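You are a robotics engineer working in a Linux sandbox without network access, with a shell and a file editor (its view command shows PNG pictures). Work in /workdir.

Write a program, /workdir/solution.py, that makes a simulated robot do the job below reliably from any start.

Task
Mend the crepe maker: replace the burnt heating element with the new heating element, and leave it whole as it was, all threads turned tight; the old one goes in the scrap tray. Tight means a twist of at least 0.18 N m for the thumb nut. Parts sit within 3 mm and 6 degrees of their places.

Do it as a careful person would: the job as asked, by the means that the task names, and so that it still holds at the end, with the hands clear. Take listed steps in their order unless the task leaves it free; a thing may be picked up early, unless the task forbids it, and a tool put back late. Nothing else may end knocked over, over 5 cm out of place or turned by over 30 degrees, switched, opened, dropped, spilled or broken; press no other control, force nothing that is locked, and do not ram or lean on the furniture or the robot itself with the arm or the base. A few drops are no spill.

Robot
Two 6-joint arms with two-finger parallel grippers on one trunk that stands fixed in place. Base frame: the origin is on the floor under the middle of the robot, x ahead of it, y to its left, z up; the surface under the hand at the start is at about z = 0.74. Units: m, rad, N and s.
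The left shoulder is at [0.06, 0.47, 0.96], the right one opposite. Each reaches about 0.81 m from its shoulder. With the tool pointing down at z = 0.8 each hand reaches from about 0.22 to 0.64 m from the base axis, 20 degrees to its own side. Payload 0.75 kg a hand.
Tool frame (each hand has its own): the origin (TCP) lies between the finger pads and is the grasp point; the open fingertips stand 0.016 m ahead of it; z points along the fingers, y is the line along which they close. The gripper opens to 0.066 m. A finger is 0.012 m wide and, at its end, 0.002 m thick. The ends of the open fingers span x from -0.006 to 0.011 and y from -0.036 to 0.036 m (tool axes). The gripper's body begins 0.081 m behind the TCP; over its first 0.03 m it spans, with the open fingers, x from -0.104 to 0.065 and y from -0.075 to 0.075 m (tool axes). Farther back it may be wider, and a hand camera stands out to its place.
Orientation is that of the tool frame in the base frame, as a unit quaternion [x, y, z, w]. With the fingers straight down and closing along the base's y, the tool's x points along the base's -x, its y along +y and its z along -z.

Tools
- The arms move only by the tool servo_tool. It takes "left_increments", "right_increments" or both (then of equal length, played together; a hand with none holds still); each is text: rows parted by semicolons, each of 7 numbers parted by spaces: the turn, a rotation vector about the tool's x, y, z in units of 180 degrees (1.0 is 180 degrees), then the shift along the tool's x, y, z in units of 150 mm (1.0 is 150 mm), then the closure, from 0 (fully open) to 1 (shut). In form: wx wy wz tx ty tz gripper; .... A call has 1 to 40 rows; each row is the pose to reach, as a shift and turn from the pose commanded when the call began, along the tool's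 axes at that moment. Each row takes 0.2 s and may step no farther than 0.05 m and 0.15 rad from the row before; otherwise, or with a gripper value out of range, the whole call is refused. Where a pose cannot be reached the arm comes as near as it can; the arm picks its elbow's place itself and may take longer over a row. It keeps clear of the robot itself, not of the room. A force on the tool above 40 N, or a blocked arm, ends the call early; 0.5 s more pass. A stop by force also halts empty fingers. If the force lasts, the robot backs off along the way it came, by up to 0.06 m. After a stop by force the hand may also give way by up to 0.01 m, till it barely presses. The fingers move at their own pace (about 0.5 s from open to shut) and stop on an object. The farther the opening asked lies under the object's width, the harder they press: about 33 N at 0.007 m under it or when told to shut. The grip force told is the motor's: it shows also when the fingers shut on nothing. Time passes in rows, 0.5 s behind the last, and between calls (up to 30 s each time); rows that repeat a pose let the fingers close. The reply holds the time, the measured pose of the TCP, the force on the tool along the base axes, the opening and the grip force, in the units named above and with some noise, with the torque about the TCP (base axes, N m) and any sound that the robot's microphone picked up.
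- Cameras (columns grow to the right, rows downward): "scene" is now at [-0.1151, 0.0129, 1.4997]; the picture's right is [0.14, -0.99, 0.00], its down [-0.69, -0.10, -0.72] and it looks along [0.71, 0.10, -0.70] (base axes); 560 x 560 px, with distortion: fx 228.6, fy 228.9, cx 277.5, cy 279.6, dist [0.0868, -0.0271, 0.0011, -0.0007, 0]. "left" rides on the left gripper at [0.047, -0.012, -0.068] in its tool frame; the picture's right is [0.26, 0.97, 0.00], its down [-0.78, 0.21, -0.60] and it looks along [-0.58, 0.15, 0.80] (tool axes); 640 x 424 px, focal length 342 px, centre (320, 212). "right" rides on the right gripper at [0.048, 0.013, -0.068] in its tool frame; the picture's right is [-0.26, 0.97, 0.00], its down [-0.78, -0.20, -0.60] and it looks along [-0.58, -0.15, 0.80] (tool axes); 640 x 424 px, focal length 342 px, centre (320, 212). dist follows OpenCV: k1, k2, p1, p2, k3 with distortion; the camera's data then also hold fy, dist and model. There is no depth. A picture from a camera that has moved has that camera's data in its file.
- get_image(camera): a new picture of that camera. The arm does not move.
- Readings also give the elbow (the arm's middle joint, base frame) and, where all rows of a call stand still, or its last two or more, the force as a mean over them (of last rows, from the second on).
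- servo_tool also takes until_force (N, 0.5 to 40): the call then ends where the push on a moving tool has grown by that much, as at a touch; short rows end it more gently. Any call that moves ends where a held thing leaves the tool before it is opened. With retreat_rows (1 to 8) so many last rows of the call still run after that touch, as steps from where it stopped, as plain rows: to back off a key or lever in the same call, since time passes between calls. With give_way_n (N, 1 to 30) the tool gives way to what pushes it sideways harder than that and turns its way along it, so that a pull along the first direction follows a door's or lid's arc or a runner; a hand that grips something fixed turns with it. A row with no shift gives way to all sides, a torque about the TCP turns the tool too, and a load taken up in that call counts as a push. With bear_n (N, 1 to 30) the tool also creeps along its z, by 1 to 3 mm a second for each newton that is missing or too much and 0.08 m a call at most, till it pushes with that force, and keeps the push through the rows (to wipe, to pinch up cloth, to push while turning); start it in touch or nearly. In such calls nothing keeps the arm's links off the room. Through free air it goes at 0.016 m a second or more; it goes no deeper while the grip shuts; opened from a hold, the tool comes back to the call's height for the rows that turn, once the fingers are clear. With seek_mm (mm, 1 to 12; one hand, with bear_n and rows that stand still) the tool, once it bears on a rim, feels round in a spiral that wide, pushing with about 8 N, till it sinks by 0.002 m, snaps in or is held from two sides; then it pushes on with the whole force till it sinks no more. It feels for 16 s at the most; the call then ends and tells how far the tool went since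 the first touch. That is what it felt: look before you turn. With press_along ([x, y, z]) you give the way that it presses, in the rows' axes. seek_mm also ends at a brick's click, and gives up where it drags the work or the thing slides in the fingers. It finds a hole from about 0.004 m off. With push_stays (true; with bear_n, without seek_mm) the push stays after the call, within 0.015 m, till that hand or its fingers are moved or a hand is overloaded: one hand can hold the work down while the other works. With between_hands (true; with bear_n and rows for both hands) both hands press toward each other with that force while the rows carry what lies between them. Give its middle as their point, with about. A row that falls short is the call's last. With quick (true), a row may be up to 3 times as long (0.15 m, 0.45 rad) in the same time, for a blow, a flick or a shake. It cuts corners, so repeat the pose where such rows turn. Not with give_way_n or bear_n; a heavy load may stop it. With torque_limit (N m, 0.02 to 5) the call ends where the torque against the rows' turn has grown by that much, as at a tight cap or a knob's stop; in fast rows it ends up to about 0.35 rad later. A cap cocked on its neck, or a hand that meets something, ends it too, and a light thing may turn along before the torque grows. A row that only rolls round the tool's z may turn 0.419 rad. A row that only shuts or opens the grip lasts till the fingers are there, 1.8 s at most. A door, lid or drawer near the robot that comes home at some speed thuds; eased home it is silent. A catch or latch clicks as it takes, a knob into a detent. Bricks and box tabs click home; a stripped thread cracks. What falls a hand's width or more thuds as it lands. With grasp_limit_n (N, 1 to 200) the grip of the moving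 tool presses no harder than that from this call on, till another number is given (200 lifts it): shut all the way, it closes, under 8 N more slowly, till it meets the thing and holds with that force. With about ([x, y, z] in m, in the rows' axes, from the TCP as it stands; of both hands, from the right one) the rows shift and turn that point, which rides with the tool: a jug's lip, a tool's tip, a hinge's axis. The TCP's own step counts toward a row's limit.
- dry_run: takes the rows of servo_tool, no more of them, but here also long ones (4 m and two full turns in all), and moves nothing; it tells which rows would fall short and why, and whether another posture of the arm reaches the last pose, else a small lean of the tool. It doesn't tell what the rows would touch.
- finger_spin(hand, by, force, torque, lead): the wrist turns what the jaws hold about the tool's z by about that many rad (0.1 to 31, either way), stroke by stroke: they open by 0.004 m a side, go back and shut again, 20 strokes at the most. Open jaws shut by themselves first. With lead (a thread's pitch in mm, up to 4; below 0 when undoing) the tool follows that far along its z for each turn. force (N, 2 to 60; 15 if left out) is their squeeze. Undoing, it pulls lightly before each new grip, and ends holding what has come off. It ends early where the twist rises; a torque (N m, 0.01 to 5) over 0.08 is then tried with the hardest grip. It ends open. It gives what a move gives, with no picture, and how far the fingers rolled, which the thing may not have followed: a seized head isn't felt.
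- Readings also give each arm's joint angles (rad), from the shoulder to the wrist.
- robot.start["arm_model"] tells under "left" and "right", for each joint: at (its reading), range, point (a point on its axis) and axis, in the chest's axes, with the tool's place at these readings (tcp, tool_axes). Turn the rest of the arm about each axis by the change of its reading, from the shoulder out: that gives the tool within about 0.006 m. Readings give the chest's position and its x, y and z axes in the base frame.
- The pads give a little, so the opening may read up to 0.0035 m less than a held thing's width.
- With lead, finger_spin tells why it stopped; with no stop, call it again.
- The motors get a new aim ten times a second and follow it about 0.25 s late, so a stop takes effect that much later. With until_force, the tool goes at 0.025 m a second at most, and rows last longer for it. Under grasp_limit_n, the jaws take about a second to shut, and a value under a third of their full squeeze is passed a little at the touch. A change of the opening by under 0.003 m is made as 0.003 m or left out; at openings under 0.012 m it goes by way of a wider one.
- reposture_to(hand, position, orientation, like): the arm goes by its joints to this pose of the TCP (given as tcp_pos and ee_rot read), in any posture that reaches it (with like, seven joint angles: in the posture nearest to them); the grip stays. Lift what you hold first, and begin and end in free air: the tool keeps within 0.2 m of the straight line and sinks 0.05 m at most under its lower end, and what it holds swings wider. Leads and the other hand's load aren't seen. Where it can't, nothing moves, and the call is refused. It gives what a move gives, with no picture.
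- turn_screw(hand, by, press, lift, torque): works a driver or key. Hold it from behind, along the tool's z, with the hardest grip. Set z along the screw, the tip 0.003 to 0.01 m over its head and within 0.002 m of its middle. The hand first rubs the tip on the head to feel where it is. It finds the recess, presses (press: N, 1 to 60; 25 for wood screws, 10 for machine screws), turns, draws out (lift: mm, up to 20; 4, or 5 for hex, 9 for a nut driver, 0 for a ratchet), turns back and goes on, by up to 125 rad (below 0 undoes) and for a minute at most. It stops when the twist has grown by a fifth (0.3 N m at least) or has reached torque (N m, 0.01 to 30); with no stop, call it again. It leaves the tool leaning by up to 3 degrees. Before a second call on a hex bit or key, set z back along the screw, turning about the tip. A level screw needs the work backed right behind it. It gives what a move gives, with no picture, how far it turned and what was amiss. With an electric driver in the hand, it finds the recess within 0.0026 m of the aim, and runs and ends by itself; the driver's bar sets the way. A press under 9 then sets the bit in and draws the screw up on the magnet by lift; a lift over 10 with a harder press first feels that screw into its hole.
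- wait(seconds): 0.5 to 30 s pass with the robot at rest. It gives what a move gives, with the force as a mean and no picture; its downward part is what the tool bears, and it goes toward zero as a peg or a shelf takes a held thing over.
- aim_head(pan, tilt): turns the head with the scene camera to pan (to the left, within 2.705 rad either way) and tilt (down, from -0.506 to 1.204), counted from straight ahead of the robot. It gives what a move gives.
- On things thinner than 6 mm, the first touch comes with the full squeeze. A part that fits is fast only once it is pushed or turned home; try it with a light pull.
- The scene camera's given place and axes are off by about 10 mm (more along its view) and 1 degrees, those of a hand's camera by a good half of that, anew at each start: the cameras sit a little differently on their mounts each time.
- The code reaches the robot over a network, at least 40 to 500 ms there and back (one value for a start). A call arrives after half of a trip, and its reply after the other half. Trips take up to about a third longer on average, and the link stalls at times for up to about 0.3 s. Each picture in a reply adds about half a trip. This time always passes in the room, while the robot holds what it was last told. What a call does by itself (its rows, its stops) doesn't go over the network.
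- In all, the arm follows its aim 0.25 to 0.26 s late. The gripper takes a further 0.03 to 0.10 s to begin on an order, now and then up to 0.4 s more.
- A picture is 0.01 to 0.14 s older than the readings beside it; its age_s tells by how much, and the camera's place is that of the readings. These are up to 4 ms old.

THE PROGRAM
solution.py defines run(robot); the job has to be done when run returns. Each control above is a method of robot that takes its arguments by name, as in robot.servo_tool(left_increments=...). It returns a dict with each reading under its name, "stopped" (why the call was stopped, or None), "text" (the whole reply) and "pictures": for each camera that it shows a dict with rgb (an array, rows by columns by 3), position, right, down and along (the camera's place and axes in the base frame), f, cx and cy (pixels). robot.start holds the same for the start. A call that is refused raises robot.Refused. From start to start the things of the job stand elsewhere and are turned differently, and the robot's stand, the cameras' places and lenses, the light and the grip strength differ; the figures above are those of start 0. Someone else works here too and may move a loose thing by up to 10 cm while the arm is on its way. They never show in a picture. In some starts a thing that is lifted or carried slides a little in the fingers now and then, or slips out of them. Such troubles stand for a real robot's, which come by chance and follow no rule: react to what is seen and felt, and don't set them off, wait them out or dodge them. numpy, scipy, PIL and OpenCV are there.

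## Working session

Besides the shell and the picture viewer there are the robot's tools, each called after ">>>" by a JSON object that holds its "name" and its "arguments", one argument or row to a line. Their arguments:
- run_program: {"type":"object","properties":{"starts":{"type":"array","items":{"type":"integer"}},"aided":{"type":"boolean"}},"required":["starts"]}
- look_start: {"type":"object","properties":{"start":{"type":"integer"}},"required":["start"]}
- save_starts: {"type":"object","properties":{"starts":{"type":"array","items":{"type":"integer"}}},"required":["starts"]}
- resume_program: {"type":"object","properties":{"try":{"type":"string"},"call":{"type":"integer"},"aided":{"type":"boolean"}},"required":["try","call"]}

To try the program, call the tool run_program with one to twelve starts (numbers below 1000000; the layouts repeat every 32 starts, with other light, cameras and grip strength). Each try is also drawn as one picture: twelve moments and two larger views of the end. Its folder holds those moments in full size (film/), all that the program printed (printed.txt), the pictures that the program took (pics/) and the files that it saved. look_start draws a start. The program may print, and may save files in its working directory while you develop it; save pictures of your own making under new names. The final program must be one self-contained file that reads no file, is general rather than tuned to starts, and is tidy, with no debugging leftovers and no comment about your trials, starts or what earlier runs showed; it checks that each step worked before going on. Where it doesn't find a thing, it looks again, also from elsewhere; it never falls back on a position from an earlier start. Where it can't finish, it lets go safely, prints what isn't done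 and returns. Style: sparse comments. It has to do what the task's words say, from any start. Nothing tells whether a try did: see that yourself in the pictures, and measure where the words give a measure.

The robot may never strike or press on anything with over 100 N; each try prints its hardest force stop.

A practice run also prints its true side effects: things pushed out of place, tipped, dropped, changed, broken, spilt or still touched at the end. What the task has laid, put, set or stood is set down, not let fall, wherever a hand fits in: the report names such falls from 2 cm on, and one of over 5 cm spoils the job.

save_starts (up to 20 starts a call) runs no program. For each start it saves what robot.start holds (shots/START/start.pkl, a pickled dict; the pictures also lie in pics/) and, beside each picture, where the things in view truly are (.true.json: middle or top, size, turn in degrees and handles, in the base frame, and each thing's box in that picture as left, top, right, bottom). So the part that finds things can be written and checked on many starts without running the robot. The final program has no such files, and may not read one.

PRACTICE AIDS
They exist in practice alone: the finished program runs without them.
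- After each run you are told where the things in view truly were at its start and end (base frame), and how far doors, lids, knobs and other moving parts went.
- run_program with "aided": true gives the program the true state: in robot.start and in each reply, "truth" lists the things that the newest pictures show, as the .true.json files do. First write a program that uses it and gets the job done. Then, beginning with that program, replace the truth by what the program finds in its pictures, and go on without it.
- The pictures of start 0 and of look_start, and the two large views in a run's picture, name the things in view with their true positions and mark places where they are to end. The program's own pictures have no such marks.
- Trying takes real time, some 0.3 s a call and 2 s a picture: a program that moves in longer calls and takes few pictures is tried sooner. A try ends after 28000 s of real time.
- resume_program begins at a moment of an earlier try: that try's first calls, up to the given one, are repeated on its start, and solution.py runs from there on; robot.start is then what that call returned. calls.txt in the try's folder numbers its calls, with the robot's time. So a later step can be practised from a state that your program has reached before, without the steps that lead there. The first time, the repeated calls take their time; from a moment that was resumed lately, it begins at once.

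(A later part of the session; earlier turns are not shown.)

```bash
cd /workdir/dev; cat devhead.py devrun.py; cat sim.py; cat lib.py t12.py sub.py lg.sh vm.py
```

```text
# ---------------------------------------------------------------- development only
import pickle, os, time
np.set_printoptions(precision=4, suppress=True, linewidth=200)
LOGF = open('log.txt', 'a'); LOG = []; NPIC = [0]
def log(*a):
    print(*a, file=LOGF, flush=True)
def say(*a):
    log('**', *a)
    if str(a[0]).startswith(('!!', 'Trace')): print(*a)
def extra(r):
    return ' | '.join(l for l in r['text'].split('\n') if not l.startswith(('left_', 'right_', 'chest', 'head', 'clock')) and 'joints allow' not in l)
def mmdeg(T):
    return np.round(twist(T) * [1e3, 1e3, 1e3, 1 / DEG, 1 / DEG, 1 / DEG], 1)
NCALL = [0]; T0 = time.time()
START = int(os.getcwd().split('start')[-1]) if 'start' in os.getcwd() else -1
def _call(self, tool, **kw):
    r = getattr(self.robot, tool)(**kw); NCALL[0] += 1
    self.now = {**self.now, **r}
    hs = [h for h in SIDE if h + '_increments' in kw or kw.get('hand') == h] or (list(SIDE) if tool == 'wait' else [])
    opts = {k: (v if 'incr' not in k else v.count(';') + 1) for k, v in kw.items()}
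    s = '#%d %.1f %s %s' % (NCALL[0], r.get('clock', 0), tool[:6], ' '.join('%s=%s' % (k.replace('_increments', ''), v) for k, v in opts.items()))
    for h in hs:
        a = getattr(self, h)
        s += ' %s%s F%s T%s op %.1f/%.0f' % (h[0].upper(), np.round(a.pose[:3, 3] * 1e3, 1), r[h + '_force'], r[h + '_wrist_torque'], r[h + '_opening'] * 1e3, r[h + '_grip_force'])
    log(s, r.get('stopped') or '', extra(r), 'rt%d' % (time.time() - T0))
    return r
Rig.call = _call
def _picture(self, camera):
    r = self.robot.get_image(camera=camera); NCALL[0] += 1
    NPIC[0] += 1; self.now = {**self.now, **r}
    if NPIC[0] == 1: log(list(r))
    arm = getattr(self, camera, None)
    pickle.dump(dict(pic={**r['pictures'][camera], 'rgb': cv2.imencode('.jpg', r['pictures'][camera]['rgb'], [1, 95])[1]}, anchor=self.anchor, cam=camera, last={k: v for k, v in self.now.items() if k != 'pictures'}, truth=r.get('truth'), call=NCALL[0],
                     mount=arm and arm.mount, error=arm and arm.error), open('v%03d.pkl' % NPIC[0], 'wb'))
    self.truth = r.get('truth')
    log('#%d pic %d %s' % (NCALL[0], NPIC[0], camera))
    return Picture(r['pictures'][camera])
Rig.picture = _picture
def dump_state(job, name):
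    rig = job.rig; plain = lambda o: {k: (v.name if k == 'load' and v else v) for k, v in vars(o).items() if k not in ('rig', 'shape', 'foot', 'grips', 'upright', 'middle', 'turns', 'seat', 'spot', 'width', 'weight')}
    st = dict(arms={h: plain(getattr(rig, h)) for h in SIDE}, parts={p.name: plain(p) for p in job.parts}, home=job.home, table=job.table and vars(job.table), call=NCALL[0], rig={k: getattr(rig, k) for k in ('state', 'doubt', 'anchor')})
    pickle.dump(st, open('state_%s.pkl' % name, 'wb')); log('STATE', name, 'call', NCALL[0], 'rt', int(time.time() - T0))
def load_state(job, path):
    st = pickle.load(open(path, 'rb')); rig = job.rig
    for h in SIDE:
        arm = getattr(rig, h); vars(arm).update(st['arms'][h])
        arm.load = next((p for p in job.parts if p.name == arm.load), None)
    vars(rig).update(st['rig']); job.home = st['home']; job.table = Table.__new__(Table); vars(job.table).update(st['table'])
    for p in job.parts: vars(p).update(st['parts'][p.name])
    NCALL[0] = st['call']
def things(rig, *names):
    return [t['centre'] + [t['yaw'], t['tilt']] for t in getattr(rig, 'truth', None) or [] if any(n in t['name'] for n in names) and 'centre' in t]
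def truth(rig, name, t=None):
    return [flat(*x['centre'][:2], x['foot_top_z'][0], x['yaw'] * DEG) for x in (t or rig.truth) if x['name'] == name]

_play = Rig.play
def play(self, aims, free=False, **o):
    q0 = {a: (a.q, a.joints_of(a.aim)) for a in aims}
    r = _play(self, aims, free, **o)
    with open('moves.pkl', 'ab') as f:
        for a, p in aims.items():
            pickle.dump(dict(call=NCALL[0], arm=a.name, free=free, q0=q0[a][0], aim0=q0[a][1], cmd=[inverse(a.side, T) for T in p if np.ndim(T)], q=a.q, F=a.read('force'), T=a.read('wrist_torque'), ok=r, op=a.opening), f)
    return r
Rig.play = play


RESUME = @RESUME@
def run(robot):
    import traceback
    job = Job(robot); rig = job.rig
    steps = job.steps() + [("retire", job.retire)]; first, last = 0, @LAST@
    if RESUME:
        first = RESUME[1]; load_state(job, '/workdir/runs/%s_start%d/state_%d.pkl' % (RESUME[0], START, first))
    for k in range(first, min(last, len(steps))):
        name, step = steps[k]
        for attempt in range(@TRIES@):
            try:
                if attempt: job.recover()
                step(); break
            except (Trouble, robot.Refused) as t:
                say('!! %s: %s (call %d)' % (name, t, NCALL[0]))
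            except Exception:
                say(traceback.format_exc()); return
        else:
            return
        dump_state(job, k + 1)
    print('end', NCALL[0], rig.now['clock'], int(time.time() - T0))
"""Kinematic stand-in: runs solution.py against an ideal robot. usage: sim.py START [DROP_CHANCE SEED]"""
import sys,os,pickle,json,numpy as np,types,time
from scipy.spatial.transform import Rotation as Rot
start=int(sys.argv[1]); CH=float(sys.argv[2]) if len(sys.argv)>2 else 0; rng=np.random.default_rng([start,int(sys.argv[3]) if len(sys.argv)>3 else 0])
os.makedirs(f'/tmp/sim_start{start}',exist_ok=True); os.chdir(f'/tmp/sim_start{start}')
for f in os.listdir('.'): os.remove(f)
S=types.ModuleType('s'); exec(compile(open('/workdir/solution.py').read(),'solution.py','exec'),S.__dict__)
sys.path.insert(0,'/workdir/dev'); from lay import layout
from numpy import pi
tf,inv,up,rx,ry,rz,flat,apply,norm,TABLE=S.tf,S.inv,S.up,S.rx,S.ry,S.rz,S.flat,S.apply,S.norm,S.TABLE
class Refused(Exception): pass
J=[None]; L=layout(start)
tr=lambda n:flat(*L[n]['centre'][:2],TABLE,np.radians(L[n]['yaw']))
TB=pickle.load(open('/workdir/dev/tables.pkl','rb'))[start]
W={}; HELD={}; DROPS=[]
def true(p):
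    for h,(q,rel) in HELD.items():
        if q is p: return r.T[h]@rel
    return W[p] if p in W else J[0].seat(p)
def lower(p,P):
    j=J[0]; things=[(S.HOUSING,j.rig.anchor)]+[(q.shape,true(q)) for q in j.parts[:-1] if q is not p]
    P=up(TABLE-p.shape.cloud(P)[:,2].min())@P
    while min(s.distance(p.shape.cloud(inv(T)@P)).min() for s,T in things)<0: P=up(.001)@P
    return P
def settle(p,P,thrown=False):
    j=J[0]; c=apply(P,p.middle); d=c-apply(j.seat(p),p.middle)
    if not thrown and norm(d[:2])<(.005 if d[2]>-.004 else .04) and d[2]<.016: W.pop(p,None); return
    t=S.tilt_of(P); b=np.arctan2(P[1,2],P[0,2])
    if thrown: c=c+np.r_[rng.normal(0,.025 if p.shape is S.NUT else .012,2),0]; c[:2]=np.clip(c[:2],j.table.low+.02,j.table.high-.02)
    if p.shape is S.NUT:
        t=rng.choice([0,.8,pi/2,pi/2,pi]) if thrown else 0 if t<.58 else .8 if t<1.1 else pi/2 if t<2.04 else pi
        A=rz(rng.uniform(0,7) if thrown else b)@ry(t)
    else:
        A=rz(np.arctan2(P[1,0],P[0,0])+thrown*rng.normal(0,.25))@rx(pi/2*(p.shape is S.BAR and (rng.random()<.5 if thrown else abs(P[2,1])>.89)))
    Q=lower(p,tf(c)@A@tf(-p.middle))
    if p.shape is not S.NUT and p.shape.cloud(Q)[:,2].min()>TABLE+.01 and thrown:
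        Q=min((lower(p,tf(c)@tf(w=a*np.array([np.cos(k),np.sin(k),0]))@A@tf(-p.middle)) for a in(0,.15,.3,.45) for k in np.arange(8)*pi/4),key=lambda Q:apply(Q,p.middle)[2])
    W[p]=Q
    if thrown: DROPS.append(p.name); S.log('DROP',p.name,np.round(apply(inv(j.rig.anchor)@Q,p.middle)*1e3),'tilt %.0f'%np.degrees(S.tilt_of(Q)))
class Robot:
    Refused=Refused
    def __init__(s):
        s.start=pickle.load(open(f'/workdir/shots/{start}/start.pkl','rb')); s.start['truth']=list(L.values())
        s.T={h:tf(s.start[h+'_tcp_pos'],Rot.from_quat(s.start[h+'_ee_rot']).as_rotvec()) for h in S.SIDE}; s.op={h:.066 for h in S.SIDE}; s.t=0; s.C=dict(s.T); s.rows=0; s.F=0
    def reply(s,**k):
        r=dict(s.start); r.update(text='',stopped=None,clock=s.t); r.update(k)
        for h in S.SIDE:
            r[h+'_tcp_pos']=list(s.T[h][:3,3]); r[h+'_ee_rot']=list(Rot.from_matrix(s.T[h][:3,:3]).as_quat()); r[h+'_opening']=s.op[h]; r[h+'_force']=[0,0,s.F]
            r[h+'_joint angles']=list(np.insert(S.inverse(S.SIDE[h],s.T[h]),2,0)); r[h+'_wrist_torque']=[0,0,0.5*(s.op[h]<.03)]
        return r
    def shut(s,h):
        j=J[0]; p=apply(s.T[h],S.PAD); c=[(norm(apply(j.rig.anchor,(g*.13,0,.1))-p),.0355,None) for g in(-1,1) if j.plate.fitted and .05<s.op[h]<.06]
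        for part in j.parts[:-1]:
            P=true(part); w=part.span(inv(P)@s.T[h])
            c+=[(norm(apply(P,part.spot*(g,1,1))-p),w,part) for g in(-1,1)]
        d,w,part=min(c,key=lambda c:c[0])
        if d>.014: return 0
        if part: HELD[h]=part,inv(s.T[h])@true(part)
        return w
    def drop(s,h,thrown=False):
        if h in HELD:
            p=HELD[h][0]; P=true(p); del HELD[h]
            if not HELD: settle(p,P,thrown)
    def servo_tool(s,**k):
        n=0; stopped='torque' if 'torque_limit' in k else None; s.F=0
        for h in S.SIDE:
            if h+'_increments' not in k: continue
            rows=[np.array(r.split(),float) for r in k[h+'_increments'].split(';')]; A=s.C[h]; B=A; qr=S.inverse(S.SIDE[h],s.T[h]); n=len(rows); q0=S.inverse(S.SIDE[h],A)
            assert n<=40
            if 'torque_limit' in k: rows=rows[:5]
            slip=h in HELD and n>7 and all(r[6]==1 for r in rows) and max(norm(r[3:6]) for r in rows)>.5 and DROPS.count(HELD[h][0].name)<2 and rng.random()<CH
            if slip: rows=rows[:1+int(rng.random()**1.5*n)]; stopped='left the tool'
            for r in rows:
                C=A@tf(r[3:6]*.15,r[:3]*pi); d=S.twist(inv(B)@C); B=C; q=S.inverse(S.SIDE[h],C)
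                assert norm(d[:3])<=.05 and (norm(d[3:])<=.15 or (norm(d[3:5])<.003 and abs(d[5])<.419)),(h,d)
                assert np.all(q>S.LOW-.1) and np.all(q<S.HIGH+.1) and np.abs(q-q0).max()<.6,(h,q,q0); q0=q; qr=np.clip(qr,q-S.FRICTION*.9,q+S.FRICTION*.9)
                s.C[h]=B; s.T[h]=S.forward(S.SIDE[h],qr-getattr(J[0].rig,h).sag(qr)); o=.066*(1-r[6])
                if o>.001: s.drop(h); s.op[h]=o
                elif h not in HELD and s.op[h]>.001 and abs(s.op[h]-.0355)>1e-6: s.op[h]=s.shut(h)
            if slip: s.drop(h,True); s.op[h]=0
            if stopped and 'tool' in stopped: s.C[h]=s.T[h]
            if h in HELD and HELD[h][0] is J[0].plate and len(HELD)==1 and (lower(J[0].plate,true(J[0].plate))-true(J[0].plate))[2,3]>0: s.F=12
        s.t+=.2*n+.7; s.rows+=n
        return s.reply(stopped=stopped)
    def get_image(s,camera):
        p=dict(s.start['pictures'][camera])
        if camera in S.SIDE:
            C=s.T[camera]@S.MOUNT[camera]; p.update(position=C[:3,3],right=C[:3,0],down=C[:3,1],along=C[:3,2]); p['rgb']=p['rgb'][:40,:40]
        return s.reply(pictures={camera:p})
    def wait(s,seconds): s.t+=seconds; return s.reply()
    def aim_head(s,**k): return s.reply()
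_find=S.find
def find(pic,shape,T,*a,**k):
    if pic.w==560 and J[0].home is None: return _find(pic,shape,T,*a,**k)
    ps=[p for p in J[0].parts if p.shape is shape]
    if ps:
        p=min(ps,key=lambda p:norm(apply(true(p)-T,p.middle))); P=true(p)
        if shape is S.NUT: P=tf(apply(P,p.middle))@tf(w=Rot.align_vectors([P[:3,2]],[T[:3,2]])[0].as_rotvec())@tf(w=S.rotvec(T))@tf(-p.middle)
        elif shape is not S.ELEMENT: P=min((P@tf(p.middle)@t@tf(-p.middle) for t in(np.eye(4),rz(pi),rx(pi),ry(pi))),key=lambda Q:norm(S.rotvec(inv(Q)@T)))
        if norm(apply(P-T,p.middle))>.025 or norm(S.rotvec(inv(P)@T))>.4: return S.Fit(inv(pic.pose)@T,np.eye(6),.2,20.)
        T=P
    return S.Fit(inv(pic.pose)@T,np.eye(6)*1e6,1.,200.)
S.find=find
def scan(pic,shape,poses,size,*a,**k):
    if pic.w==560: return [tr('crepe maker housing')]
    return [true(p) for p in J[0].parts if shape in(p.shape,S.CORES.get(p.shape)) and np.abs(apply(true(p)-poses[0],p.middle)[:2]).max()<size]
S.scan=scan; S.spin=lambda pic,shape,core,T:T; S.in_view=lambda *a:1; S.Picture.blank=lambda *a:None
S.Arm.find_mount=lambda s:True
def rt(s,pic):
    if s.home is None: s.rig.anchor=tr('crepe maker housing')
    t=S.Table.__new__(S.Table); vars(t).update(TB['table']); t.tray=TB['tray']; t.rings=lambda:[S.levelled(W[p],p.middle) for p in(s.new,s.old) if p in W]; return t
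S.Job.read_table=rt
S.dump_state=lambda j,k:S.log('STATE',k,S.NCALL,r.t)
S.say=lambda *a:(S.log('**',*a),print(start,*a) if str(a[0]).startswith(('!!','Trace')) and 'slipped' not in a[0] else 0)
_init=S.Job.__init__
def init(s,r):
    _init(s,r); J[0]=s; W[s.new]=flat(*TB['new'][:2,3],TABLE,S.yaw_of(TB['new'])); W[s.tray]=TB['tray']
S.Job.__init__=init
t0=time.time(); r=Robot(); S.run(r); print(start,'left out:',[p.name for p in W if p not in(J[0].old,J[0].tray)],round(r.t),'s',S.NCALL,S.NPIC,len(DROPS),'drops','cpu %.0f'%(time.time()-t0))
if os.environ.get('POST'): exec(open(os.environ['POST']).read())
import glob, pickle, json, sys, os, time
sys.path.insert(0,'/workdir/dev')
from mont import mont
for _f in sorted(glob.glob('/workdir/dev/src/*.py')): exec(compile(open(_f).read(),_f,'exec'))
np.set_printoptions(precision=4, suppress=True, linewidth=200)
def load(run,k):
    d=pickle.load(open(f'/workdir/runs/{run}/v{k:03d}.pkl','rb'))
    if d['pic']['rgb'].ndim<3: d['pic']['rgb']=cv2.imdecode(d['pic']['rgb'],1)
    return d
log=say=lambda *a:None
def mmdeg(T): return np.round(twist(T) * [1e3, 1e3, 1e3, 1 / DEG, 1 / DEG, 1 / DEG], 1)
def draw(pic,items,sc=1.5,label='',crop=None):
    im=(255*(pic.rgb[...,::-1]/255.)**0.7).astype(np.uint8)
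    im=cv2.resize(im,None,fx=sc,fy=sc,interpolation=cv2.INTER_CUBIC)
    for it in items:
        shape,T,col=it[:3]
        uv=outline(pic,shape,T,it[3] if len(it)>3 else ())[2]
        for u in uv: cv2.circle(im,tuple(np.round(((u+.5)*sc-.5)*16).astype(int)),10,col,-1,cv2.LINE_AA,4)
    if crop is not None: im=im[int(crop[1]*sc):int(crop[3]*sc),int(crop[0]*sc):int(crop[2]*sc)].copy()
    cv2.putText(im,label,(3,14),0,0.5,(0,255,255),1)
    return im
def tool_of(d,h): return tf(d['last'][h+'_tcp_pos'],Rotation.from_quat(d['last'][h+'_ee_rot']).as_rotvec())
def handpic(run,k,mask=True):
    d=load(run,k); pic=Picture(d['pic']); h=d['cam']; s=SIDE[h]; e=d['error']
    q=inverse(s,tool_of(d,h)); pic.tool=forward(s,q+e[:6]); pic.pose=pic.tool@tf(e[6:9],e[9:])@d['mount']
    if mask: mask_fingers(pic,d['mount'],d['last'][h+'_opening'])
    pic.d=d
    return pic
def npics(run): return len(glob.glob(f'/workdir/runs/{run}/v*.pkl'))
def state(run,n): return pickle.load(open(f'/workdir/runs/{run}/state_{n}.pkl','rb'))
def moves(run):
    out=[]
    with open(f'/workdir/runs/{run}/moves.pkl','rb') as f:
        try:
            while True: out.append(pickle.load(f))
        except EOFError: return out
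def plot(series,title='',size=(460,300)):
    im=np.full((size[1],size[0],3),255,np.uint8); al=np.vstack([np.c_[x,y] for x,y in series]); lo,hi=np.nanmin(al,0),np.nanmax(al,0)+1e-9
    P=lambda x,y:(int(10+(x-lo[0])/(hi[0]-lo[0])*(size[0]-20)),int(size[1]-10-(y-lo[1])/(hi[1]-lo[1])*(size[1]-30)))
    cv2.line(im,P(lo[0],0),P(hi[0],0),(200,200,200));cv2.line(im,P(0,lo[1]),P(0,hi[1]),(200,200,200))
    for (x,y),c in zip(series,((200,0,0),(0,0,220),(0,150,0),(0,150,200))):
        for a,b in zip(x,y):
            if np.isfinite(a+b): cv2.circle(im,P(a,b),2,c,-1)
    cv2.putText(im,'%s x %.3g..%.3g y %.3g..%.3g'%(title,lo[0],hi[0],lo[1],hi[1]),(3,14),0,.45,(0,0,0)); return im
from lib import *
import lib, builtins
class R: start=pickle.load(open('/workdir/shots/0/start.pkl','rb'))
def jobat(run,n,pic):
    job=Job(R); st=state(run,n); job.rig.anchor=pic.d['anchor']
    for p in job.parts:
        o=st['parts'].get(p.name,{}); p.pose=o.get('pose'); p.fitted=o.get('fitted',p.fitted)
    return job
def test(run,n,k,name,size=0.13,verbose=True):
    pic=handpic(run,k); job=jobat(run,n,pic); part=next(p for p in job.parts if name in p.name); part.fitted=False
    near=pic.on_level(np.array([320,212-85.]),TABLE)
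    if verbose: lib.log=lambda *a:print('   ',*a)
    t=time.time(); P=job.recognise(pic,part,near,size)
    print(run,k,name,None if P is None else (np.round(apply(P,part.middle)*1e3),round(np.degrees(tilt_of(P)))),'%.1fs'%(time.time()-t))
    return draw(pic,[] if P is None else [(part.shape,inv(pic.pose)@P,(0,0,255))],0.8,'%s %d'%(run,k))
if __name__=='__main__':
    print(state('015_start34',11)['parts'].keys(), state('015_start34',11)['parts']['clamp bar'].keys())
    ims=[test('015_start34',11,k,'inner') for k in (106,108,109,110)]+[test('015_start48',10,k,'bar') for k in (93,96,97,94)]+[test('015_start53',3,k,'left') for k in (35,37,38,39)]
    cv2.imwrite('/workdir/pics/a.png',mont(ims,3))
def sub(f,a,b,n=1):
    f=f if '/' in f or f.endswith('.py') else __import__('glob').glob('/workdir/dev/src/'+f+'*')[0]
    s=open(f).read(); assert s.count(a)==n,(f,a,s.count(a)); open(f,'w').write(s.replace(a,b))
#!/bin/bash
# lg.sh RUN FROM TO : log between call numbers
awk -v a=$2 -v b=$3 '/^#[0-9]/{n=substr($1,2)+0} n>=a && n<=b' /workdir/runs/$1/log.txt | sed 's/servo_ //; s/  */ /g; s/ rt[0-9]*$//; s/\[ /[/g; s/ \]/]/g; s/\. / /g; s/\.\]/]/g' | cut -c1-${4:-190}
import sys,pickle,cv2,numpy as np
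sys.path.insert(0,'/workdir/dev'); from mont import mont
run=sys.argv[1]; n=int(sys.argv[2]); sc=float(sys.argv[3]); ims=[]
for k in sys.argv[4:]:
    if '/' in k: run,k=k.split('/')
    d=pickle.load(open(f'/workdir/runs/{run}/v{int(k):03d}.pkl','rb')); im=d['pic']['rgb']
    if im.ndim<3: im=cv2.imdecode(im,1)
    im=(255*(im[...,::-1]/255.)**0.7).astype(np.uint8)
    im=cv2.resize(im,None,fx=sc,fy=sc,interpolation=cv2.INTER_AREA if sc<1 else cv2.INTER_CUBIC)
    cv2.putText(im,run[4:]+' '+k,(3,14),0,0.5,(0,255,255),1); ims.append(im)
cv2.imwrite('/workdir/pics/a.png',mont(ims,n))
```

```bash
cd /workdir/dev; cat ../runs/016_start69/printed.txt | head -30; ./lg.sh 016_start69 60 175 170 | grep -v seek | head -150
```

```text
!! lay the new element ready: the new element is not where it was (call 44)
!! lay the new element ready: the new element is not where it was (call 130)
!! lay the new element ready: the new element cannot be found (call 225)
!! lay the new element ready: the new element is out of reach (call 268)
!! lay the new element ready: the new element is out of reach (call 269)
!! lay the new element ready: the new element is out of reach (call 270)
#60 185.9 right=1 R[302.2 -193.1 768.7] F[0.1, 0.8, 5.2] T[0.12, 0.17, -0.01] op 25.7/31
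#61 187.8 right=5 R[300.5 -194.7 795] F[-0.4, -0.1, -6.6] T[-0.06, -0.02, 0.01] op 25.7/31
#62 pic 23 right
load 0.92 277 18 [-0.5 0.1 -0 -0.2 -0.4 0.4] tilt 1.4
maker 0.00 0 12 [0 0 0 0 0 0] [-0 0 0 0 0 0]
#63 193.5 right=18 R[295.3 -67.3 784.4] F[0.8, 0.4, 0.9] T[-0.1, 0.11, 0.02] op 25.5/31
#64 pic 24 right
load 0.79 227 18 [-2.5 0.9 -3.4 1.5 -4.8 1.7] tilt 4.9
maker 0.00 0 12 [0 0 0 0 0 0] [0 0 0 0 0 0]
#65 196.7 right=5 R[296.4 -70.6 774.6] F[3.0, 5.7, -0.4] T[-0.23, -0.06, -0.04] op 25.5/31
#66 198.1 right=1 R[295.3 -72.6 772.1] F[2.8, 5.0, -2.7] T[-0.04, -0.02, -0.06] op 43.5/0
#67 199.8 right=4 R[298.1 -77 806.9] F[3.4, 6.7, -4.0] T[0.06, -0.03, -0.11] op 43.5/0
#68 pic 25 right
spot new element 0.94 399 [1.1 0.5 -0.2 -0.3 -0.8 -0.3]
#69 209.8 right=40 R[204.9 -699.5 983.4] F[3.4, -4.0, -0.4] T[-0.07, 0.03, -0.06] op 43.5/0
#70 218.9 left=40 L[298.6 -55.3 886.9] F[0.7, -1.4, 3.0] T[0.07, 0.04, 0.07] op 44.0/0
#71 221.0 left=6 L[300.3 -50.5 785.3] F[0.9, -2.3, 3.0] T[0.12, 0.0, 0.09] op 44.0/0
#72 pic 26 left
maker 0.00 0 12 [0 0 0 0 0 0] [0 0 0 0 0 0]
spot new element 0.83 449 [2.9 2.6 1.2 -0.4 0.4 0.4]
#73 223.9 left=4 L[302.8 -64 768] F[-4.4, 11.1, 3.7] T[0.08, -0.05, -0.09] op 44.0/0
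#74 225.1 left=1 L[299.6 -66.6 768.1] F[-3.7, 8.5, 1.9] T[0.03, -0.01, -0.07] op 44.0/0
#75 226.3 left=1 L[296.7 -69.1 769.3] F[-4.8, 10.0, 2.5] T[0.1, -0.01, 0.04] op 44.0/0
#76 227.7 left=1 L[296.6 -69.5 769.6] F[-4.7, 11.3, 2.1] T[-0.09, -0.01, 0.11] op 25.7/31
#77 229.3 left=3 L[296.4 -65.7 788.1] F[1.3, -0.5, -5.7] T[-0.09, 0.02, -0.06] op 25.7/31
#78 pic 27 left
load 0.87 297 18 [-0.8 -2 0.6 -0 0.2 -0.2] tilt 1.4
maker 0.00 0 12 [0 0 0 0 0 0] [0 0 -0 0 0 0]
#79 238.0 left=34 L[534.6 429.5 797.2] F[-9.8, 2.5, 22.3] T[-0.7, -0.62, -0.02] op 28.5/31
#80 pic 28 left
load 0.34 126 18 [6 0.7 7 3.1 -4 -0.7] tilt 9.0
load 0.50 181 60 [-2.1 1.5 22 12.5 -1.7 3.9] tilt 16.7
maker 0.81 162 12 [0.5 -1.4 0.2 -0 -0 0.3] [-1.9 -0 0.3 -0.2 0 0.1]
#81 241.6 left=6 L[534.8 429 780.1] F[-3.7, 0.1, 32.9] T[-0.86, -0.67, -0.04] op 36.7/31
#82 243.1 left=1 L[525.4 432 759.2] F[0.1, -0.4, 15.3] T[-0.37, -0.27, -0.04] op 54.8/0
#83 244.8 left=4 L[520.1 435.1 769.1] F[-0.3, 0.4, -5.1] T[-0.03, -0.1, 0.03] op 55.0/0
#84 pic 29 left
spot new element 0.28 149 [-1.3 -4.2 -2 -6.1 1 -1.6]
#85 250.2 left=17 L[562.8 357 933.2] F[-13.8, 4.5, -2.2] T[-0.07, -0.04, -0.08] op 66.0/0
#86 pic 30 left
maker 0.88 362 12 [0.6 0.8 -0 0 -0 0] [0.7 0.1 2.5 0.1 -0.6 0]
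#87 260.3 left=23 L[200.9 698.8 982.6] F[3.9, 4.1, 1.7] T[-0.05, 0.08, 0.05] op 66.0/0
#88 pic 31 scene
table: maker 0.91 259 [16.5 6.2 -8.5 -0.3 -0.5 -0.1]
table [0.24 -0.535] [1.095 0.855] []
#89 263.9 left=8 L[277.6 768.6 930.5] F[-4.7, -5.1, -1.0] T[-0.03, -0.03, -0.08] op 66.0/0
#90 pic 32 left
maker 0.00 0 12 [0 0 0 0 0 0] [-0 0 -0 0 0 0]
#91 271.0 left=8 L[200.5 701.1 990.6] F[4.0, 3.9, 1.4] T[-0.07, 0.01, 0.12] op 66.0/0
#92 276.9 right=24 R[536.2 -321.2 924.7] F[-8.8, -4.4, -0.8] T[0.09, -0.02, 0.1] op 66.0/0
#93 pic 33 right
maker 0.00 0 12 [0 0 0 0 0 0] [-0 -0 -0 0 0 0]
#94 283.3 right=11 R[509.5 -111.6 928.9] F[-8.4, -7.7, -0.6] T[-0.09, 0.04, -0.08] op 66.0/0
#95 pic 34 right
maker 1.00 38 12 [0 0 0 0 0 0] [0 -1 1.2 0.5 -0.1 0.1]
#96 289.7 right=10 R[681.8 -98.4 929.4] F[-8.8, -5.6, 1.3] T[-0.1, 0.06, 0.04] op 66.0/0
#97 pic 35 right
maker 0.00 0 12 [0 0 0 0 0 0] [-0 -0 -0 0 0 0]
#98 294.1 right=2 R[679.2 -96.8 927] F[9.6, 5.7, -0.4] T[0.05, -0.06, -0.04] op 66.0/0
#99 pic 36 right
maker 0.00 0 12 [0 0 0 0 0 0] [-0 -0 -0 0 0 0]
#100 305.9 right=39 R[201 -698.7 982.1] F[3.0, -5.0, 1.5] T[-0.05, -0.1, -0.07] op 66.0/0
#101 311.2 left=21 L[574.9 419.1 925.6] F[-15.0, 2.0, -2.4] T[-0.03, -0.06, -0.09] op 66.0/0
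#102 pic 37 left
maker 0.91 78 12 [-0.2 -0.7 -0 -0 0 0.1] [-1.4 -0.5 -0.3 -0.2 0.6 0.2]
#103 318.6 left=10 L[503.8 422.8 928.7] F[11.0, -0.4, 0.4] T[-0.04, 0.1, -0.09] op 66.0/0
#104 pic 38 left
maker 0.97 143 12 [0.4 -0 -0 -0 0 0.2] [-1.6 -2.3 -4.7 0.2 2.6 -0.2]
#105 325.9 left=8 L[495.7 301.3 934.3] F[-7.8, 3.6, -0.1] T[0.07, 0.01, 0.06] op 66.0/0
#106 pic 39 left
maker 0.95 599 12 [-0 0.1 -0 -0 -0 -0.1] [0.8 -0.3 0.9 -0.1 -0.6 -0.2]
#107 331.8 left=4 L[548 310 930.1] F[-10.4, 3.0, -1.7] T[0.04, 0.04, 0.06] op 66.0/0
#108 pic 40 left
maker 0.86 419 12 [-0 0.5 0 -0 -0 0.2] [-0.1 1.4 -0.3 -0 0 0.6]
#109 338.5 left=8 L[579.9 441.2 932.7] F[-15.0, 1.8, -1.7] T[0.03, -0.1, -0.12] op 66.0/0
#110 pic 41 left
maker 0.86 57 12 [0 0 0 0 0 0] [-0.3 -0 -0.1 0.1 0.4 -0.1]
#111 346.8 left=16 L[653.6 427.6 925.9] F[9.7, -3.1, -1.8] T[0.02, 0.05, -0.04] op 66.0/0
#112 pic 42 left
maker 0.00 0 12 [0 0 0 0 0 0] [-0 0 0 0 0 0]
#113 355.4 left=23 L[676.3 591 933] F[2.6, 1.3, 2.3] T[-0.01, 0.18, 0.05] op 66.0/0
#114 pic 43 left
maker 0.88 23 12 [0 0 0 0 0 0] [-3 1.1 -2.6 -0.4 -0.5 0.2]
#115 362.2 left=12 L[554.5 542.9 926.3] F[12.1, 1.7, -0.1] T[-0.06, -0.03, -0.08] op 66.0/0
#116 pic 44 left
maker 0.00 0 12 [0 0 0 0 0 0] [0 0 -0 0 0 0]
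#117 369.2 left=9 L[646.7 517.2 934.1] F[-9.2, 0.2, 0.6] T[-0.03, 0.14, -0.03] op 66.0/0
#118 pic 45 left
maker 0.00 0 12 [0 0 0 0 0 0] [-0 0 0 0 0 0]
#119 376.1 left=13 L[632.2 642 927.7] F[-11.5, -5.6, -1.5] T[0.02, 0.05, 0.09] op 66.0/0
#120 pic 46 left
maker 0.00 0 12 [0 0 0 0 0 0] [0 0 -0 0 0 0]
#121 383.6 left=15 L[446.8 510.5 930.6] F[8.3, 0.3, -0.8] T[-0.07, 0.05, -0.06] op 66.0/0
#122 pic 47 left
maker 1.00 69 12 [0 0 0 0 0 0] [1.2 -1.9 -0.2 -0.5 -1.2 -0.5]
#123 390.9 left=8 L[362.4 362.2 934] F[6.7, -1.5, 0.0] T[-0.01, 0.07, -0.07] op 66.0/0
#124 pic 48 left
maker 0.94 708 12 [0.6 0.4 0.1 -0 -0 -0.1] [0.3 -0.9 0.3 -0.6 -0 -0.2]
#125 397.9 left=9 L[433.5 215.5 929.5] F[-7.5, 6.5, -1.0] T[-0.06, -0.06, 0.04] op 66.0/0
#126 pic 49 left
maker 0.98 483 12 [-0.3 0.8 0 -0 0 -0.1] [-0.1 0 -0.1 -0.1 -0.2 -0.1]
#127 405.5 left=13 L[472.4 40.2 945.2] F[-6.0, 11.9, -0.7] T[0.08, 0.05, -0.01] op 66.0/0
#128 pic 50 left
maker 0.86 252 12 [0 0.1 -0.1 0 -0 0.2] [-0.8 0.2 -0.3 0 -0.2 0.6]
found new element [563.7 66.6 832.6 -20.2 35.2 -55.6]
#129 415.3 left=24 L[529.7 58.4 910.9] F[18.1, -10.1, -0.3] T[0.1, 0.06, 0.03] op 36.0/0
#130 pic 51 left
maker 0.94 396 12 [0.7 1 0.2 -0 0 0.1] [-0.8 1.1 1 0.3 0.7 -0.2]
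spot new element 0.30 134 [-15.4 -16.6 -13.6 -9.1 -7.2 6.2]
** !! lay the new element ready: the new element is not where it was (call 130)
#131 418.0 left=2 right=2 L[529.5 59.1 920.6] F[-13.7, 8.4, -0.9] T[-0.09, -0.07, -0.03] op 36.0/0 R[197.3 -696.4 982.7] F[1.5, 0.4, 0.5] T[0.0, 0.03, -0.08] op 66.0/0
#132 423.1 left=21 L[485.9 104 932.9] F[10.6, -8.5, 0.1] T[-0.01, 0.13, 0.07] op 66.0/0
#133 pic 52 left
maker 0.94 296 12 [0 -0.1 0 0 0 -0.1] [-0 0.8 -1 0.5 0.4 -0]
#134 430.4 left=11 L[497.7 56.7 937] F[-3.2, 6.4, 0.7] T[0.06, 0.12, -0.03] op 66.0/0
#135 pic 53 left
maker 0.81 221 12 [0 -0.8 0 -0 0 0.1] [-0.8 -0.8 -0.2 -0.3 0.1 0]
#136 438.7 left=18 L[583.5 205.4 934.7] F[15.0, -6.6, 1.2] T[0.11, 0.07, 0.05] op 66.0/0
#137 pic 54 left
maker 0.96 181 12 [-0.4 0.4 0 -0 0 0] [1 0 -0.4 -0.7 0.1 -0.1]
#138 448.9 left=29 L[199.6 700.5 989] F[2.1, 3.7, 0.7] T[0.02, 0.0, -0.1] op 66.0/0
#139 pic 55 scene
table: maker 0.90 256 [15.8 4.4 -8.3 -0.3 -0.6 -0.5]
table [0.24 -0.54] [1.095 0.855] []
#140 452.6 left=8 L[279.2 769.3 929.8] F[-5.3, -5.7, -1.1] T[-0.05, -0.04, -0.1] op 66.0/0
#141 pic 56 left
maker 0.00 0 12 [0 0 0 0 0 0] [-0 -0 -0 0 0 0]
#142 459.6 left=9 L[200.1 700.4 990.4] F[4.9, 4.1, 2.0] T[-0.06, 0.01, 0.08] op 66.0/0
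#143 465.4 right=24 R[533.2 -323.2 924.1] F[-8.5, -3.8, -1.0] T[0.08, 0.05, 0.06] op 66.0/0
#144 pic 57 right
maker 0.00 0 12 [0 0 0 0 0 0] [-0 0 -0 0 0 0]
#145 472.5 right=14 R[743.8 -482.3 927.3] F[-8.5, 1.5, 0.5] T[0.0, 0.08, -0.03] op 66.0/0
#146 pic 58 right
maker 0.00 0 12 [0 0 0 0 0 0] [-0 0 0 0 0 0]
#147 481.1 right=19 R[745.5 -349.1 926.8] F[-5.2, -2.0, 0.4] T[0.0, -0.03, 0.07] op 66.0/0
#148 pic 59 right
maker 0.00 0 12 [0 0 0 0 0 0] [-0 -0 0 0 0 0]
#149 488.6 right=15 R[509.9 -112.8 927.1] F[10.5, 8.5, 0.3] T[-0.02, -0.04, -0.1] op 66.0/0
#150 pic 60 right
maker 1.00 39 12 [0 0 0 0 0 0] [0 -1.2 1.4 0.6 -0.3 -0.3]
#151 495.3 right=10 R[675.8 -103.2 933.5] F[-11.8, -8.3, 0.5] T[-0.07, 0.13, 0.03] op 66.0/0
#152 pic 61 right
maker 0.00 0 12 [0 0 0 0 0 0] [-0 -0 0 0 0 0]
#153 499.8 right=1 R[676.1 -105.9 923.8] F[12.8, 8.9, -0.2] T[-0.06, 0.08, 0.07] op 66.0/0
#154 pic 62 right
maker 0.00 0 12 [0 0 0 0 0 0] [-0 -0 -0 0 0 0]
#155 511.6 right=39 R[198.6 -695.6 981.5] F[3.5, -4.1, 0.9] T[0.01, -0.01, -0.12] op 66.0/0
#156 518.8 left=31 L[516.1 163.6 921.7] F[-9.8, 7.0, -1.7] T[0.04, -0.03, -0.03] op 66.0/0
#157 pic 63 left
maker 0.99 359 12 [-0.1 -0.3 -0 0 0 -0.2] [-0.2 0.4 -0.4 0.4 0.3 -0.2]
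```

```bash
cd /workdir/dev; python3 vm.py 016_start69 3 0.7 30 37 38 39 41 48 016_start65/24 29 30 33 35 37
```

```text
(no output)
```

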